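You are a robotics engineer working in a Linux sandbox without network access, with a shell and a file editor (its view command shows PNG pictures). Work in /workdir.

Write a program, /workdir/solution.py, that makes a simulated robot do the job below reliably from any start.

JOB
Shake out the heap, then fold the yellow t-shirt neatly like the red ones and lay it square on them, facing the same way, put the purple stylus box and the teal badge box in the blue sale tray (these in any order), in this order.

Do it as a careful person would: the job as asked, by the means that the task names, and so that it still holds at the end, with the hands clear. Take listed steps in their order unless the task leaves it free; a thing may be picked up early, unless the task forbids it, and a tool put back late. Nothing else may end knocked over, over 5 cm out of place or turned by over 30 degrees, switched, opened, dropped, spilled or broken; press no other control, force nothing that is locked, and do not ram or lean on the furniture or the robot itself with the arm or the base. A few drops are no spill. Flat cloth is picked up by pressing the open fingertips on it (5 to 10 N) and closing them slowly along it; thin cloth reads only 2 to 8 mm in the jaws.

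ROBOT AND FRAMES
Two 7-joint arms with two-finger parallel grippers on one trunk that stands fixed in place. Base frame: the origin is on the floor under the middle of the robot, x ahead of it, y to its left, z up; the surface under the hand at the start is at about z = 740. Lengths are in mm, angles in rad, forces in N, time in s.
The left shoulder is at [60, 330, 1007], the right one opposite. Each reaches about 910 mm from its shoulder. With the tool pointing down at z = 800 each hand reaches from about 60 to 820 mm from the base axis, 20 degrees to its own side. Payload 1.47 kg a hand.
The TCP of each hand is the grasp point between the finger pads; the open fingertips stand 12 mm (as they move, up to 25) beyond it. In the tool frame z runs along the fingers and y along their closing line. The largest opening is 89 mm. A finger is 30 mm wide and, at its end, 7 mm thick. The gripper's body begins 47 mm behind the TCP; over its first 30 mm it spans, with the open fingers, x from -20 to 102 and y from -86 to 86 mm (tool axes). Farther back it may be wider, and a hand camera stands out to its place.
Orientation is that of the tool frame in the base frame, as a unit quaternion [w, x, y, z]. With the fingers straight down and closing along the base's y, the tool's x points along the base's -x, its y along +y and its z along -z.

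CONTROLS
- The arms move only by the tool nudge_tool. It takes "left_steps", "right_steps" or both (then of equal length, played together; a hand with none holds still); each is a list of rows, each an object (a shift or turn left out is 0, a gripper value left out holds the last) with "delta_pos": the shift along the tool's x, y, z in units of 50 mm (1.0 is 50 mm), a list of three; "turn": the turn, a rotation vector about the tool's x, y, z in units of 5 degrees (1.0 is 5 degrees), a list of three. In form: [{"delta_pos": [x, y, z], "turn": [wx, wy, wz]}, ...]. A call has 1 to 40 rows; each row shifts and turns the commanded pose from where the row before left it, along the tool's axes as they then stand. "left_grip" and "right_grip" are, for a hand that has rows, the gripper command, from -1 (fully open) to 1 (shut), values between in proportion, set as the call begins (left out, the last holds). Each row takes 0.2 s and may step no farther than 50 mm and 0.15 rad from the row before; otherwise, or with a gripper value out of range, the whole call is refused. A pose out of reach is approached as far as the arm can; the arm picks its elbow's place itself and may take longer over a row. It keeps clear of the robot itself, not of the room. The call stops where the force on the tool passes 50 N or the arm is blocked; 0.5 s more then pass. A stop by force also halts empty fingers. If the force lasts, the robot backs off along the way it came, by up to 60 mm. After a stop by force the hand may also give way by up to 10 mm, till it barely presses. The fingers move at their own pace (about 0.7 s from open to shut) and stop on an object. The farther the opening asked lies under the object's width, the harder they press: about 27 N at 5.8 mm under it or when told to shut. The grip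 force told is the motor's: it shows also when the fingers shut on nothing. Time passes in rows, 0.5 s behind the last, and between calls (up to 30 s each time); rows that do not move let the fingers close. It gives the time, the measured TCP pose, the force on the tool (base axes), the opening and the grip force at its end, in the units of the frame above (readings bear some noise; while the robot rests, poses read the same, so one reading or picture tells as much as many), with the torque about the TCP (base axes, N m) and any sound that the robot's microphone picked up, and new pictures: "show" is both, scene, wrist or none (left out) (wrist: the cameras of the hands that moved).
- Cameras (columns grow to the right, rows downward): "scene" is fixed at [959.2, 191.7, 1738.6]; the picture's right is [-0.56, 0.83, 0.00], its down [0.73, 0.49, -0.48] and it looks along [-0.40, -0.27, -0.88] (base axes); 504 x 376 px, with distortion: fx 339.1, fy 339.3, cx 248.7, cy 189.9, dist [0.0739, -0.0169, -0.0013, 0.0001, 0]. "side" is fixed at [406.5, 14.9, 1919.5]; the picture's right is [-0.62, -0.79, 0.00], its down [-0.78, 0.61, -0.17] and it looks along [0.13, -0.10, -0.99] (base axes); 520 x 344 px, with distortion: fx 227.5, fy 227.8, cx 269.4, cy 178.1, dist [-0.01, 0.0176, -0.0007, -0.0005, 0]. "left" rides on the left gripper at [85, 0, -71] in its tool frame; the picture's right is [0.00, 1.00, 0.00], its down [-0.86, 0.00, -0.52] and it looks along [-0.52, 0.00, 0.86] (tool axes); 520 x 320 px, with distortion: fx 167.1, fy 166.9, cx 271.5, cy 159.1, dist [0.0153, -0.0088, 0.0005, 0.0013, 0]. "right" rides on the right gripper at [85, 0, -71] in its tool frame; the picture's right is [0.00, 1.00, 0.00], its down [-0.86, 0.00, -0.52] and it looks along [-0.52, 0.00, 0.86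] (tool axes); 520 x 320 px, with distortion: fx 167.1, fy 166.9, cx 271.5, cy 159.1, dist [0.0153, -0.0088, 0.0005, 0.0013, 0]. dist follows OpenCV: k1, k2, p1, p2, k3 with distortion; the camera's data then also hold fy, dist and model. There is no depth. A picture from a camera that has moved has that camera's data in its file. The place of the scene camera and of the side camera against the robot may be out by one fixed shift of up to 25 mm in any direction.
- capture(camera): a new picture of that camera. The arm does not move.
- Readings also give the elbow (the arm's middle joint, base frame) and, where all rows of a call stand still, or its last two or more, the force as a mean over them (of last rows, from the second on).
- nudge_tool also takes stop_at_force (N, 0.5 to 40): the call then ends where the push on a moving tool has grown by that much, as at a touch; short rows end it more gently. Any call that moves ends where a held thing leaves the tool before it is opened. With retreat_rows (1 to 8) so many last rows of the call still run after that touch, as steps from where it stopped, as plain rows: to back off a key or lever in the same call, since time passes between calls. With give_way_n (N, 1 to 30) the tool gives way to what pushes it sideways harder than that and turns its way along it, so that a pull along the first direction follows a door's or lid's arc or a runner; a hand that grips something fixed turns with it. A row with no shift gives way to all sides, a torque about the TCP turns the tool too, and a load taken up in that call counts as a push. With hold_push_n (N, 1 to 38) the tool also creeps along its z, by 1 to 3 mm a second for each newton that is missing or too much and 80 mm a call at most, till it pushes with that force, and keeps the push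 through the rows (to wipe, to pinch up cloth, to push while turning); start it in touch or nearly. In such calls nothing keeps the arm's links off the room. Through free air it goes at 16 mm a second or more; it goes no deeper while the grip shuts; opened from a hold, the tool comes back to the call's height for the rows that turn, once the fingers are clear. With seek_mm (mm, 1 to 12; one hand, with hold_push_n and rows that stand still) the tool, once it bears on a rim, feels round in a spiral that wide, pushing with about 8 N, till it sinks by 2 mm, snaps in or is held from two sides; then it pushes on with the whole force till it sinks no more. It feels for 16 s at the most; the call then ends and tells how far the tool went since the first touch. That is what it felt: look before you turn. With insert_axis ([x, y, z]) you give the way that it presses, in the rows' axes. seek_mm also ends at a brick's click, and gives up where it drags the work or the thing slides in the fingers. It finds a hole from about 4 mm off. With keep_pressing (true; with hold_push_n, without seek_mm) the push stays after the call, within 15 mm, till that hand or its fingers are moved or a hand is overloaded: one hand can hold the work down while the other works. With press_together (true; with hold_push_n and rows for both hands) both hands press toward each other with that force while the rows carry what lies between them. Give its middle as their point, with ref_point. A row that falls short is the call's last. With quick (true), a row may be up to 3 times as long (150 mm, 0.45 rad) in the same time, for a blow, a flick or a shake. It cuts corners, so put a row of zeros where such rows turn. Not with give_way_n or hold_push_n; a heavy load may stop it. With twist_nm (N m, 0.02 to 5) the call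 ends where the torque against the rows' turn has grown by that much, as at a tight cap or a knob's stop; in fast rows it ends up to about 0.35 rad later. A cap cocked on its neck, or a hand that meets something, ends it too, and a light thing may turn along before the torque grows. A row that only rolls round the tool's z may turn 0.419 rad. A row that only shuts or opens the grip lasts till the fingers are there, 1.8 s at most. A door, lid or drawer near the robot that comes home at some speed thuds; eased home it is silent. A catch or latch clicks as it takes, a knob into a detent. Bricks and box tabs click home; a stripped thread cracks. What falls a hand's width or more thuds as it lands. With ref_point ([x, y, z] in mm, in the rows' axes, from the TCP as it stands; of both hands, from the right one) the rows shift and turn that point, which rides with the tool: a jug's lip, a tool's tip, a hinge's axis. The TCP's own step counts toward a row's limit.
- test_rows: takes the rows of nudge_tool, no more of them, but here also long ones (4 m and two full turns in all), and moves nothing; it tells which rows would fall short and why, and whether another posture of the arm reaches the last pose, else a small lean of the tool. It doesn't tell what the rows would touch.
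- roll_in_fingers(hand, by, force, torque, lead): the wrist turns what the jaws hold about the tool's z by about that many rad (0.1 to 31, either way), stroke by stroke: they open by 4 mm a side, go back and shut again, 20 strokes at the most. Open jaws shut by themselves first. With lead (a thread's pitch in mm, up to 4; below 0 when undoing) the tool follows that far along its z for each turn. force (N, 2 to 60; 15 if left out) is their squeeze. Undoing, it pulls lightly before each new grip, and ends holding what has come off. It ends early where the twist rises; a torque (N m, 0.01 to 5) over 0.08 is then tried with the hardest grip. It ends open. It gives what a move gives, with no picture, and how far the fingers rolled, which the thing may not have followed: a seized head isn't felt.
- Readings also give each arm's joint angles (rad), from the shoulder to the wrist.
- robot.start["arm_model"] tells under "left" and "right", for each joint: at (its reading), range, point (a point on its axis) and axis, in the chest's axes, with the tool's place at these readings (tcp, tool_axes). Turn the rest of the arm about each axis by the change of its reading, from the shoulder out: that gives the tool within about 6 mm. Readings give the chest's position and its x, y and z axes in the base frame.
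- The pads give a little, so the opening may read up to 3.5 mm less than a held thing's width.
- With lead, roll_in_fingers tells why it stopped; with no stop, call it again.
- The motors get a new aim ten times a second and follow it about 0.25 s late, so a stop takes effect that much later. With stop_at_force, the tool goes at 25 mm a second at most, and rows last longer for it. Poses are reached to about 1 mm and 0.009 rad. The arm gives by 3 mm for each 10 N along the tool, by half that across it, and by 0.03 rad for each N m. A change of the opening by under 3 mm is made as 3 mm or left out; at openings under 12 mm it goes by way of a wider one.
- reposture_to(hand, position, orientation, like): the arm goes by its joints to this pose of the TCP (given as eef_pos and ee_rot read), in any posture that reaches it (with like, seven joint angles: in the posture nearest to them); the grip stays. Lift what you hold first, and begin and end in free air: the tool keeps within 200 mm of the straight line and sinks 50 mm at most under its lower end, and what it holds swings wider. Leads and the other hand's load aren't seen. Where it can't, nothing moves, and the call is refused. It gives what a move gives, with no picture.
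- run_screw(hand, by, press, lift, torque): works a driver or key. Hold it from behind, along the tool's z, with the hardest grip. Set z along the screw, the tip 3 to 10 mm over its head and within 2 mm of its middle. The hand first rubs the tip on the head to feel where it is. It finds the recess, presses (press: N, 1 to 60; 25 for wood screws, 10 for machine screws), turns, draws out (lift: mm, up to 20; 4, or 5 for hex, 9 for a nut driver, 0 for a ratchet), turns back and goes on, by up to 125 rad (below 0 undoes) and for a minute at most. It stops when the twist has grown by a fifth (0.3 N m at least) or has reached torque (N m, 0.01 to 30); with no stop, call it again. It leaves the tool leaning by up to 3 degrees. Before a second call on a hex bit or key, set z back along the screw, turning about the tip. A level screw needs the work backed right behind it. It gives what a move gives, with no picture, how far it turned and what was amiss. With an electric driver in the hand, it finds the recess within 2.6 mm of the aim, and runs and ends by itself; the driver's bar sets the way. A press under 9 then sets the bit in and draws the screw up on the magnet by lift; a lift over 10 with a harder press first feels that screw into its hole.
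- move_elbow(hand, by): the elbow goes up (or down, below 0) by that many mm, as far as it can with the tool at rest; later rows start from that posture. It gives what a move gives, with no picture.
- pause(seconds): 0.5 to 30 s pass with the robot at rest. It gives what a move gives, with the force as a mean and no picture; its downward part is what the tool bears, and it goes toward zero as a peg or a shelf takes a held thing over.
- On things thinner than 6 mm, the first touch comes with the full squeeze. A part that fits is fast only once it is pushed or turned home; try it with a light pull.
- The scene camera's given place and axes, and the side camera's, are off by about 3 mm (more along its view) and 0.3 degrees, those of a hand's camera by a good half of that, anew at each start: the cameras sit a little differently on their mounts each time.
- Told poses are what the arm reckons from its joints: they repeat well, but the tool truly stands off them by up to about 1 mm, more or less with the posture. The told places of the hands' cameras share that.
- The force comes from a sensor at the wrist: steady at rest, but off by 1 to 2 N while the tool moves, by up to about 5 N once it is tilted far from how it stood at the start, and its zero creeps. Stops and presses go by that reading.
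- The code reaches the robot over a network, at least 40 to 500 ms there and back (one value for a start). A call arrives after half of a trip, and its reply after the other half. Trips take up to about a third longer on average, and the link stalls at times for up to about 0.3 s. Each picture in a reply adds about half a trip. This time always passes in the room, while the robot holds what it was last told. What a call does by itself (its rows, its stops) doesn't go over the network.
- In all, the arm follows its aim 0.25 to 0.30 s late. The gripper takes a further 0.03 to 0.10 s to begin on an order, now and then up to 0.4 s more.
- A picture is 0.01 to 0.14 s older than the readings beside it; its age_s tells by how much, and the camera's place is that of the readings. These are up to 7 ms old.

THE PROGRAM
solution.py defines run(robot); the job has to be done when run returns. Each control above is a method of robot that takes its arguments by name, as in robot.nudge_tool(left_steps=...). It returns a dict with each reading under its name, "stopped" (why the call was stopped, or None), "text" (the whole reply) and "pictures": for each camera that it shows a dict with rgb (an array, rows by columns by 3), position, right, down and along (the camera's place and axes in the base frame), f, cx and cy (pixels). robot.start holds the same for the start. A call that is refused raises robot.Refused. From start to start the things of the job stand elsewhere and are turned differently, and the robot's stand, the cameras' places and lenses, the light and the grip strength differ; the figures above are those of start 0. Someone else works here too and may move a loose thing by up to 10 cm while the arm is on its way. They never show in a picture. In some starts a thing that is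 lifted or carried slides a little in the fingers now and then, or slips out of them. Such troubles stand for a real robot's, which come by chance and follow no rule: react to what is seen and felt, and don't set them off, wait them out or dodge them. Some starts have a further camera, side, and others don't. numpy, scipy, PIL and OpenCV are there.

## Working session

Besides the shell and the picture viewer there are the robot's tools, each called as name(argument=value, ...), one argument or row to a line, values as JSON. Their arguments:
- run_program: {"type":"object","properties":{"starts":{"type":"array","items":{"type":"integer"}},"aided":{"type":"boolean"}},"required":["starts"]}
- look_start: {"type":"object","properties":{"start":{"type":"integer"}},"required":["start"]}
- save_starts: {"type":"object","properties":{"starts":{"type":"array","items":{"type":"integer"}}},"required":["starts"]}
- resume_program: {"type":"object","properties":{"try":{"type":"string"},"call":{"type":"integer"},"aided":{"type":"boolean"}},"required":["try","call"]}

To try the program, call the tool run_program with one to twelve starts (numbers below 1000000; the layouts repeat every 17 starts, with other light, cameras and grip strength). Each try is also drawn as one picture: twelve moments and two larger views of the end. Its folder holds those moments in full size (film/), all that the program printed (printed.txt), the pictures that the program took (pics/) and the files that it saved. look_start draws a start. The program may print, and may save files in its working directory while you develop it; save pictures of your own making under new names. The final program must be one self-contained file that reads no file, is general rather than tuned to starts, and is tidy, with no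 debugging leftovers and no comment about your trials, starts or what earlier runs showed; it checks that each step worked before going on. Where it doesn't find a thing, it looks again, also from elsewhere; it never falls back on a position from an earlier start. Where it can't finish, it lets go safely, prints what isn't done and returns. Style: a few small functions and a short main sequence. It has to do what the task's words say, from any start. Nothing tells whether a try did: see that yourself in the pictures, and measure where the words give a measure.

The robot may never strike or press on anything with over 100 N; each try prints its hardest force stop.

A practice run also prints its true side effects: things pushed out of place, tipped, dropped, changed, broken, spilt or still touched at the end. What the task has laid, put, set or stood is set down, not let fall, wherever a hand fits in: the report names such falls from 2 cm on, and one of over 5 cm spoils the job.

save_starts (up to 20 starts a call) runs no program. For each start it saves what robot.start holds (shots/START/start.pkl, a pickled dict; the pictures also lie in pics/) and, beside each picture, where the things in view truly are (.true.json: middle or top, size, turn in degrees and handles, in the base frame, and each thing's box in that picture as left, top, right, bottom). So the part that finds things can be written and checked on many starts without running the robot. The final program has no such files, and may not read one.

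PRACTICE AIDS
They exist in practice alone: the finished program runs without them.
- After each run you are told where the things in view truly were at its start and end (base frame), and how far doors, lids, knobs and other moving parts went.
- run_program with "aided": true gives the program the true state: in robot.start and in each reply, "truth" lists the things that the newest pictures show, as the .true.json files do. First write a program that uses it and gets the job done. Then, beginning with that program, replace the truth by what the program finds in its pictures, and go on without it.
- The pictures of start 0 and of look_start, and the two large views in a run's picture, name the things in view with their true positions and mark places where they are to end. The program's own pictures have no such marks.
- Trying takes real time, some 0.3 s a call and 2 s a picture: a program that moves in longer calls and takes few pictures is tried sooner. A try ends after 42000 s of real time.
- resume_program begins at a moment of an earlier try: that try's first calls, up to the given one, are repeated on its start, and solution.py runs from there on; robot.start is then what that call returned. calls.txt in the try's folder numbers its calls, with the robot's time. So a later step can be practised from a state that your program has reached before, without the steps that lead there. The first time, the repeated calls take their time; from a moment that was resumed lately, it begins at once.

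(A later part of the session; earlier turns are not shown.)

```bash
cd /workdir; ls; ls src sim dev runs; wc -l src/* sim/*.py; cat src/a_head.py src/b_arms.py
```

```text
dev
pics
runs
shots
sim
solution.py
src
start0
view
dev:
base0.py
e1.py
e2.py
e3.py
e4.py
fake.py
geo.py
kin.py
lg.sh
lib3.py
looks.py
ov.py
ov2.py
ov3.py
show.py
t.py
t2.py
vis0.py

runs:
002_start1
003_start2
003_start5
003_start7
004_start1
004_start3
005_start1

sim:
cloth.py
heaps
jit.py
mkheaps.py
run.py
t1.py
t2.py
t3.py
world.py

src:
a_head.py
b_arms.py
c_see.py
d_grip.py
   49 src/a_head.py
  122 src/b_arms.py
  109 src/c_see.py
  101 src/d_grip.py
  222 sim/cloth.py
  141 sim/jit.py
    4 sim/mkheaps.py
    7 sim/run.py
   10 sim/t1.py
    8 sim/t2.py
   17 sim/t3.py
  149 sim/world.py
  939 total
"""Shakes out a t-shirt, folds it, lays it on the pile of red ones and puts two boxes in the sale tray.

Lengths are in mm and angles in degrees, in the base frame. A hand's pose is (x, y, z, heading, tilt):
the place of its shut fingertips, the direction in which its camera stands out (the jaws close across
it), and how far the fingers swing toward that direction.
"""
import cv2
import numpy as np
from scipy import ndimage, optimize
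from scipy.spatial.transform import Rotation

HANDS = ("left", "right")
SIDE = {"left": 1, "right": -1}
SHOULDER = {hand: np.array([60.0, 330.0 * SIDE[hand], 1007.0]) for hand in HANDS}
TABLE = 740.0
JAWS = 89.0
FINGERTIP = 25.0


class Trouble(Exception):
    """A step that could not be done."""


# ---------------------------------------------------------------- plane geometry

def unit(v):
    return v / np.linalg.norm(v, axis=-1, keepdims=True)


def bearing(v):
    return np.degrees(np.arctan2(v[1], v[0]))


def toward(angle):
    return np.array([np.cos(np.radians(angle)), np.sin(np.radians(angle))])


def wrap(angle, period=360.0):
    return (angle + period / 2) % period - period / 2


def across(v):
    return np.array([-v[1], v[0]])


def distance(a, b):
    return np.linalg.norm(np.subtract(a, b), axis=-1)


# ---------------------------------------------------------------- arms

def pose(point, height, heading, tilt=0.0):
    return np.array([point[0], point[1], TABLE + height, heading, tilt])


def outward(hand, point):
    """The heading at which the wrist is in the middle of its range."""
    return bearing(point[:2] - SHOULDER[hand][:2])


def overreach(hand, tips, fingers):
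    """How far the wrist would be beyond its easy reach."""
    wrist = tips - 272 * fingers - SHOULDER[hand]
    along = (wrist * fingers).sum(-1)
    aside = np.sqrt(np.maximum((wrist ** 2).sum(-1) - along ** 2, 0))
    return np.hypot(along, aside - 76) - 618


def frames(hand, poses):
    """TCP places and rotations of poses; the tool leans outward as far as its reach needs."""
    tips = poses[:, :3]
    upright = Rotation.from_euler("ZXY", np.c_[poses[:, 3], np.full(len(poses), 180), poses[:, 4]], degrees=True)
    axis = unit(np.cross(tips - SHOULDER[hand], [0, 0, 1]))
    fingers = upright.apply([0, 0, 1])
    lean = np.zeros(len(poses))
    for _ in range(40):
        leaning = Rotation.from_rotvec(axis * lean[:, None]).apply(fingers)
        excess = np.maximum(overreach(hand, tips, leaning), 0)
        if excess.max() < 0.5:
            break
        lean = np.minimum(lean + excess / 400, 1.4)
    rotations = Rotation.from_rotvec(axis * lean[:, None]) * upright
    return tips - FINGERTIP * rotations.apply([0, 0, 1]), rotations


class Arms:
    """Moves the hands through poses and keeps the last readings."""

    def __init__(self, robot):
        self.robot, self.reply = robot, robot.start
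        self.pose, self.aim = {}, {}
        for hand in HANDS:
            self.unwind(hand)

    def unwind(self, hand):
        """Brings an arm, by its joints, to a posture with every joint near the middle of its range."""
        self.pose[hand] = pose([450, SHOULDER[hand][1]], 285, 0)
        self.reply = self.robot.reposture_to(hand=hand, position=[450, SHOULDER[hand][1], TABLE + 285 + FINGERTIP],
                                             orientation=[0, 1, 0, 0], like=[0, -0.3, 0, 2.11, 0, 1.33, 0])
        self.aim[hand] = self.measured(hand)

    def measured(self, hand):
        return np.array(self.reply[hand + "_eef_pos"], float), Rotation.from_quat(np.roll(self.reply[hand + "_ee_rot"], -1))

    def tip(self, hand):
        place, rotation = self.measured(hand)
        return place + rotation.apply([0, 0, FINGERTIP])

    def width(self, hand):
        return self.reply[hand + "_width"]

    def force(self, hand):
        return np.array(self.reply[hand + "_wrist_force"])

    def shifted(self, hand, dx=0.0, dy=0.0, dz=0.0):
        return self.pose[hand] + [dx, dy, dz, 0, 0]

    def timed(self, paths, speeds):
        """Cuts paths of equally many poses into rows of 0.2 s that are played together."""
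        share = np.linspace(0, 1, 17)
        rows = {hand: [] for hand in paths}
        for k, speed in enumerate(speeds):
            ends = {hand: (path[k - 1] if k else self.pose[hand], path[k]) for hand, path in paths.items()}
            cost = np.full(len(share) - 1, 1e-6)
            for hand, (a, b) in ends.items():
                places, rotations = frames(hand, a + share[:, None] * (b - a))
                turns = (rotations[:-1].inv() * rotations[1:]).magnitude()
                cost = np.max([cost, distance(places[1:], places[:-1]) / (0.2 * speed), turns / min(0.36, speed / 800 + 0.08)], 0)
            spent = np.r_[0, np.cumsum(cost)]
            marks = np.interp(np.linspace(0, spent[-1], int(spent[-1] + 0.97) + 1 + (spent[-1] < 0.03))[1:], spent, share)
            for hand, (a, b) in ends.items():
                rows[hand].extend(a + marks[:, None] * (b - a))
        return {hand: np.array(poses) for hand, poses in rows.items()}

    def move(self, paths, speed=500, opening=None, **options):
        """Takes each hand through its poses, at one speed (mm/s) or one for each leg. Tells whether it got there."""
        paths = {hand: np.atleast_2d(path) for hand, path in paths.items()}
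        legs = len(next(iter(paths.values())))
        rows = self.timed(paths, np.broadcast_to(speed, legs))
        count = len(next(iter(rows.values())))
        for first in range(0, count, 40):
            if not self.play({hand: poses[first:first + 40] for hand, poses in rows.items()}, opening, options):
                return False
        return True

    def play(self, rows, opening, options):
        call, quick = dict(options), False
        for hand, poses in rows.items():
            places, rotations = frames(hand, poses)
            before = Rotation.concatenate([self.aim[hand][1], rotations])[:-1].inv()
            shifts = before.apply(np.diff(np.vstack([self.aim[hand][0], places]), axis=0))
            turns = (before * rotations).as_rotvec()
            quick |= bool(np.linalg.norm(shifts, axis=1).max() > 49.9 or np.linalg.norm(turns, axis=1).max() > 0.149)
            call[hand + "_steps"] = [{"delta_pos": (s / 50).round(6).tolist(), "turn": (np.degrees(t) / 5).round(6).tolist()}
                                     for s, t in zip(shifts, turns)]
            if opening is not None:
                call[hand + "_grip"] = 1 - 2 * opening / JAWS
        self.reply = self.robot.nudge_tool(quick=quick, **call)
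        arrived = not self.reply["stopped"]
        for hand, poses in rows.items():
            places, rotations = frames(hand, poses[-1:])
            if not self.reply["stopped"] and distance(places[0], self.measured(hand)[0]) < 15:
                self.pose[hand], self.aim[hand] = poses[-1], (places[0], rotations[0])
            else:
                passed = np.vstack([self.pose[hand], poses])
                nearest = passed[distance(passed[:, :3], self.tip(hand)).argmin()]
                self.pose[hand], self.aim[hand] = np.r_[self.tip(hand), nearest[3:]], self.measured(hand)
                arrived = False
        return arrived
```

```bash
cd /workdir; cat src/c_see.py src/d_grip.py
```

```text
# ---------------------------------------------------------------- pictures

def project(picture, points):
    """The pixels at which a camera sees points; those behind it or far aside land outside the picture."""
    rays = points - np.asarray(picture["position"])
    depth = np.maximum(rays @ np.asarray(picture["along"]), 1e-3)
    x, y = rays @ np.asarray(picture["right"]) / depth, rays @ np.asarray(picture["down"]) / depth
    k1, k2, p1, p2, k3 = picture.get("dist", [0] * 5)
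    r2 = np.minimum(x * x + y * y, 4)
    gain = 1 + r2 * (k1 + r2 * (k2 + r2 * k3))
    u = picture["f"] * (x * gain + 2 * p1 * x * y + p2 * (r2 + 2 * x * x)) + picture["cx"]
    v = picture.get("fy", picture["f"]) * (y * gain + p1 * (r2 + 2 * y * y) + 2 * p2 * x * y) + picture["cy"]
    return np.where((r2 < 4)[..., None], np.stack([u, v], -1), -99).astype(np.float32)


def hand_mask(picture, opening):
    """The pixels of a hand camera that its own gripper covers."""
    mask = np.zeros(picture["rgb"].shape[:2], np.uint8)
    camera = dict(picture, position=[85, 0, -71], right=[0, 1, 0], down=[-0.856, 0, -0.517], along=[-0.517, 0, 0.856])
    inner, end = opening / 2 - 3, FINGERTIP + 3 - 13 * (opening / JAWS) ** 2.6
    for side in (-1, 1):
        for section in ([(inner, end), (inner + 14, end), (inner, -22), (inner + 27, -22)],
                        [(inner, -18), (inner + 30, -18), (10, -47), (inner + 45, -47)]):
            corners = np.array([[x, side * y, z] for x in (-18, 18) for y, z in section])
            cv2.fillConvexPoly(mask, cv2.convexHull(project(camera, corners).astype(np.int32)), 1)
    mask[int(picture["cy"] + 0.68 * picture["f"]):] = 1
    return mask


class Plan:
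    """A square patch of a level plane as a picture: rows run along x and columns along y."""

    def __init__(self, middle, size, height, step=2.0):
        self.origin, self.step = np.asarray(middle, float)[:2] - size / 2, step
        ticks = np.arange(0, size, step)
        self.x, self.y = np.meshgrid(self.origin[0] + ticks, self.origin[1] + ticks, indexing="ij")
        self.points = np.dstack([self.x, self.y, np.full_like(self.x, TABLE + height)])

    def view(self, picture):
        """The picture as seen from straight above, and which of it the camera saw."""
        pixels = project(picture, self.points)
        free = 1 - picture.get("covered", np.zeros(picture["rgb"].shape[:2], np.uint8))
        return (cv2.remap(picture["rgb"], pixels, None, cv2.INTER_LINEAR, borderMode=cv2.BORDER_REPLICATE).astype(np.float32),
                cv2.remap(free, pixels, None, cv2.INTER_NEAREST) > 0)

    def cells(self, points):
        return (np.asarray(points) - self.origin) / self.step

    def sample(self, image, points):
        return ndimage.map_coordinates(image, np.moveaxis(self.cells(points), -1, 0), order=1, mode="nearest")

    def outline(self, mask):
        contours = cv2.findContours(mask.astype(np.uint8), cv2.RETR_EXTERNAL, cv2.CHAIN_APPROX_NONE)[0]
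        return max(contours, key=cv2.contourArea)[:, 0, ::-1] * self.step + self.origin


def photograph(arms, paths, speed=600, opening=JAWS):
    """Moves the hands and gives the pictures of their cameras."""
    if not arms.move(paths, speed, opening, show="wrist") and not arms.move({h: np.atleast_2d(p)[-1] for h, p in paths.items()}, 200, opening, show="wrist"):
        raise Trouble("an arm could not get to where it should look from")
    pictures = [arms.reply["pictures"][hand] for hand in paths]
    return [dict(picture, covered=hand_mask(picture, arms.width(hand))) for hand, picture in zip(paths, pictures)]


def yellowness(rgb):
    """About 1 on the yellow cloth and 0 on the grey table, in light and in shade."""
    r, g, b = np.moveaxis(rgb, -1, 0) + 4
    return np.clip((0.88 - b / r) / 0.68, 0, 1) * np.clip((g / r - 0.48) / 0.08, 0, 1)


class Sight:
    """The shirt as it lies: its mask and outline, and how far each point of the table is outside it."""

    def __init__(self, pictures, middle, size=900, height=4):
        self.plan = plan = Plan(middle, size, height)
        self.views = [plan.view(picture) for picture in pictures]
        seen = np.array([seen for _, seen in self.views])
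        rgb = np.array([rgb for rgb, _ in self.views])
        grey = np.median(rgb[0][seen[0]].sum(-1))
        yellow = yellowness(rgb)
        ink = (rgb.sum(-1) < 0.55 * grey) & (rgb[..., 0] > 1.25 * rgb[..., 2]) | (rgb[..., 0] > 2.6 * rgb[..., 1])
        core = ndimage.binary_opening(np.where(seen, yellow > 0.8, True).all(0) & seen.any(0), iterations=2)
        if core.sum() * plan.step ** 2 < 5000:
            raise Trouble("the yellow shirt is not in sight")
        labels = ndimage.label(ndimage.binary_dilation(core, iterations=4))[0]
        core &= labels == np.bincount(labels[core]).argmax()
        hull = cv2.fillConvexPoly(np.zeros(core.shape, np.uint8), cv2.convexHull(np.argwhere(core)[:, ::-1]), 1) > 0
        cloth = (yellow > 0.5) & ndimage.binary_dilation(core, iterations=3) | ink & hull
        mask = ndimage.binary_closing(np.where(seen, cloth, True).all(0) & seen.any(0), iterations=2)
        self.mask = ndimage.binary_fill_holes(mask)
        self.red = (np.where(seen, rgb[..., 0] > 2.6 * rgb[..., 1], False).any(0) & self.mask)
        self.ink = (np.where(seen, yellow < 0.5, True).all(0) & ndimage.binary_erosion(self.mask, iterations=2))
        self.outline = plan.outline(self.mask)
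        self.area = self.mask.sum() * plan.step ** 2
        self.middle = plan.points[self.mask][:, :2].mean(0)
        self.outside = plan.step * (ndimage.distance_transform_edt(~self.mask) - ndimage.distance_transform_edt(self.mask) + np.where(self.mask, 0.5, -0.5))

    def gap(self, points):
        return self.plan.sample(self.outside, points)

    def farthest(self, point):
        return self.outline[distance(self.outline, point).argmax()]

    def inward(self, point, radius=45):
        """The direction from a point of the outline into the cloth."""
        near = self.mask & (distance(self.plan.points[..., :2], point) < radius)
        return unit(self.plan.points[near][:, :2].mean(0) - point)


# ---------------------------------------------------------------- handling cloth

def heading_for(hand, point, heading, turn=0.0):
    """The heading, or its opposite, that leaves the wrist most room for a turn to come."""
    best = outward(hand, point) - turn / 2
    return best + wrap(heading - best, 180)


def pinch_pose(hand, point, heading, height=0.0):
    """Both fingertips level on the cloth; a far point is reached by tilting about the jaws' line."""
    off = wrap(heading - outward(hand, point), 180)
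    for limit in (90, 60, 45, 30, 15, 0):
        swung = heading - off + np.clip(off, -limit, limit)
        way = np.sign(np.cos(np.radians(swung - outward(hand, point))))
        for tilt in range(0, 41 if limit == 0 else 21, 2):
            fingers = np.r_[toward(swung) * np.sin(np.radians(way * tilt)), -np.cos(np.radians(tilt))]
            if overreach(hand, np.r_[point, TABLE + height], fingers) < 0:
                return pose(point, height + 15 * np.sin(np.radians(tilt)), swung, way * tilt)
    raise Trouble("the cloth lies out of reach")


def raised(at, rise):
    return at + [0, 0, rise, 0, 0]


def pinch(arms, grips, opening=44):
    """Presses the parted fingertips on the cloth and shuts them. Tells whether every hand holds cloth."""
    arms.move({hand: [raised(at, 120), raised(at, 45)] for hand, at in grips.items()}, 600, opening)
    arms.move({hand: [raised(at, 8), raised(at, -1)] for hand, at in grips.items()}, [220, 60])
    arms.move({hand: [arms.pose[hand], raised(at, 12)] for hand, at in grips.items()}, 100, 0)
    return holding(arms, grips)


def holding(arms, hands):
    return all(arms.width(hand) > 1.0 for hand in hands)


def release(arms, hands, away=None, opening=40):
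    """Opens the jaws where they are and lifts them clear."""
    away = away or {hand: np.zeros(2) for hand in hands}
    arms.move({hand: [arms.pose[hand], arms.shifted(hand, *away[hand], 10), arms.shifted(hand, *away[hand], 80)] for hand in hands},
              [100, 100, 300], opening)


def look_at_shirt(arms, lane):
    poses = {hand: pose([470, lane + 130 * SIDE[hand]], 385, 0, 18) for hand in HANDS}
    paths = {hand: [raised(arms.pose[hand], max(0, TABLE + 200 - arms.pose[hand][2])), at, at] for hand, at in poses.items()}
    return Sight(photograph(arms, paths), [560, lane])


def corner_grip(hand, sight, point, turn=0.0, inset=20):
    """The pose whose jaws straddle a tip of the outline."""
    inward = sight.inward(point)
    return pinch_pose(hand, point + inset * inward, heading_for(hand, point, bearing(inward), turn))


def hang_and_trail(arms, hand, grip, lane):
    """Lifts the shirt by one point, shakes it and trails it over the table. Gives the point's new place."""
    start, end = np.array([700, lane - 170 * SIDE[hand]]), np.array([370, lane + 190 * SIDE[hand]])
    pinch(arms, {hand: grip})
    heading = outward(hand, end) + np.clip(grip[3] - outward(hand, grip), -100, 100)
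    top = pose([580, lane], 640, heading)
    arms.move({hand: [raised(grip, 200), top, top, raised(top, -130), top, raised(top, -130), top, top,
                      pose(start, 520, heading), pose(end, 25, heading)]},
              [500, 600, 600, 700, 700, 700, 700, 700, 400, 400])
    release(arms, [hand])
    return end


def spread(arms, grips, lane, turn, longest=620):
    """Lifts the shirt by two points, pulls it taut, shakes it and lays it toward the robot. Gives the points' new places."""
    pinch(arms, grips)
    span = distance(grips["left"][:2], grips["right"][:2])
    middle = (grips["left"][:2] + grips["right"][:2]) / 2

    def both(x, height, share=1.0):
        centre, line = middle + share * (np.array([x, lane]) - middle), toward(90 - (1 - share) * turn)
        return {hand: pose(centre + SIDE[hand] * span / 2 * line, height, grips[hand][3] + share * turn) for hand in HANDS}

    def through(stations, speed, **options):
        return arms.move({hand: [station[hand] for station in stations] for hand in HANDS}, speed, **options)

    through([both(560, 130, 0)] + [both(560, 130 + 370 * share, share) for share in (0.33, 0.67, 1)] + [both(560, 500)] * 2, 500)
    span = longest
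    through([both(560, 500)], 50, stop_at_force=3)
    span = distance(arms.tip("left"), arms.tip("right")) - 8
    through([both(600, 540), both(640, 410), both(680, 540), both(720, 410), both(760, 520), both(770, 510), both(770, 510), both(760, 480), both(310, 20), both(300, 8)],
            [700, 700, 700, 700, 700, 300, 300, 200, 330, 100])
    ends = [arms.pose[hand][:2] for hand in HANDS]
    release(arms, HANDS)
    return ends


def pair_grips(sight, a, b):
    """Grips on two tips of the outline, and the turn that brings their line square to the robot."""
    if a[1] < b[1]:
        a, b = b, a
    turn = wrap(90 - bearing(a - b))
    return {"left": corner_grip("left", sight, a, turn), "right": corner_grip("right", sight, b, turn)}, turn
```

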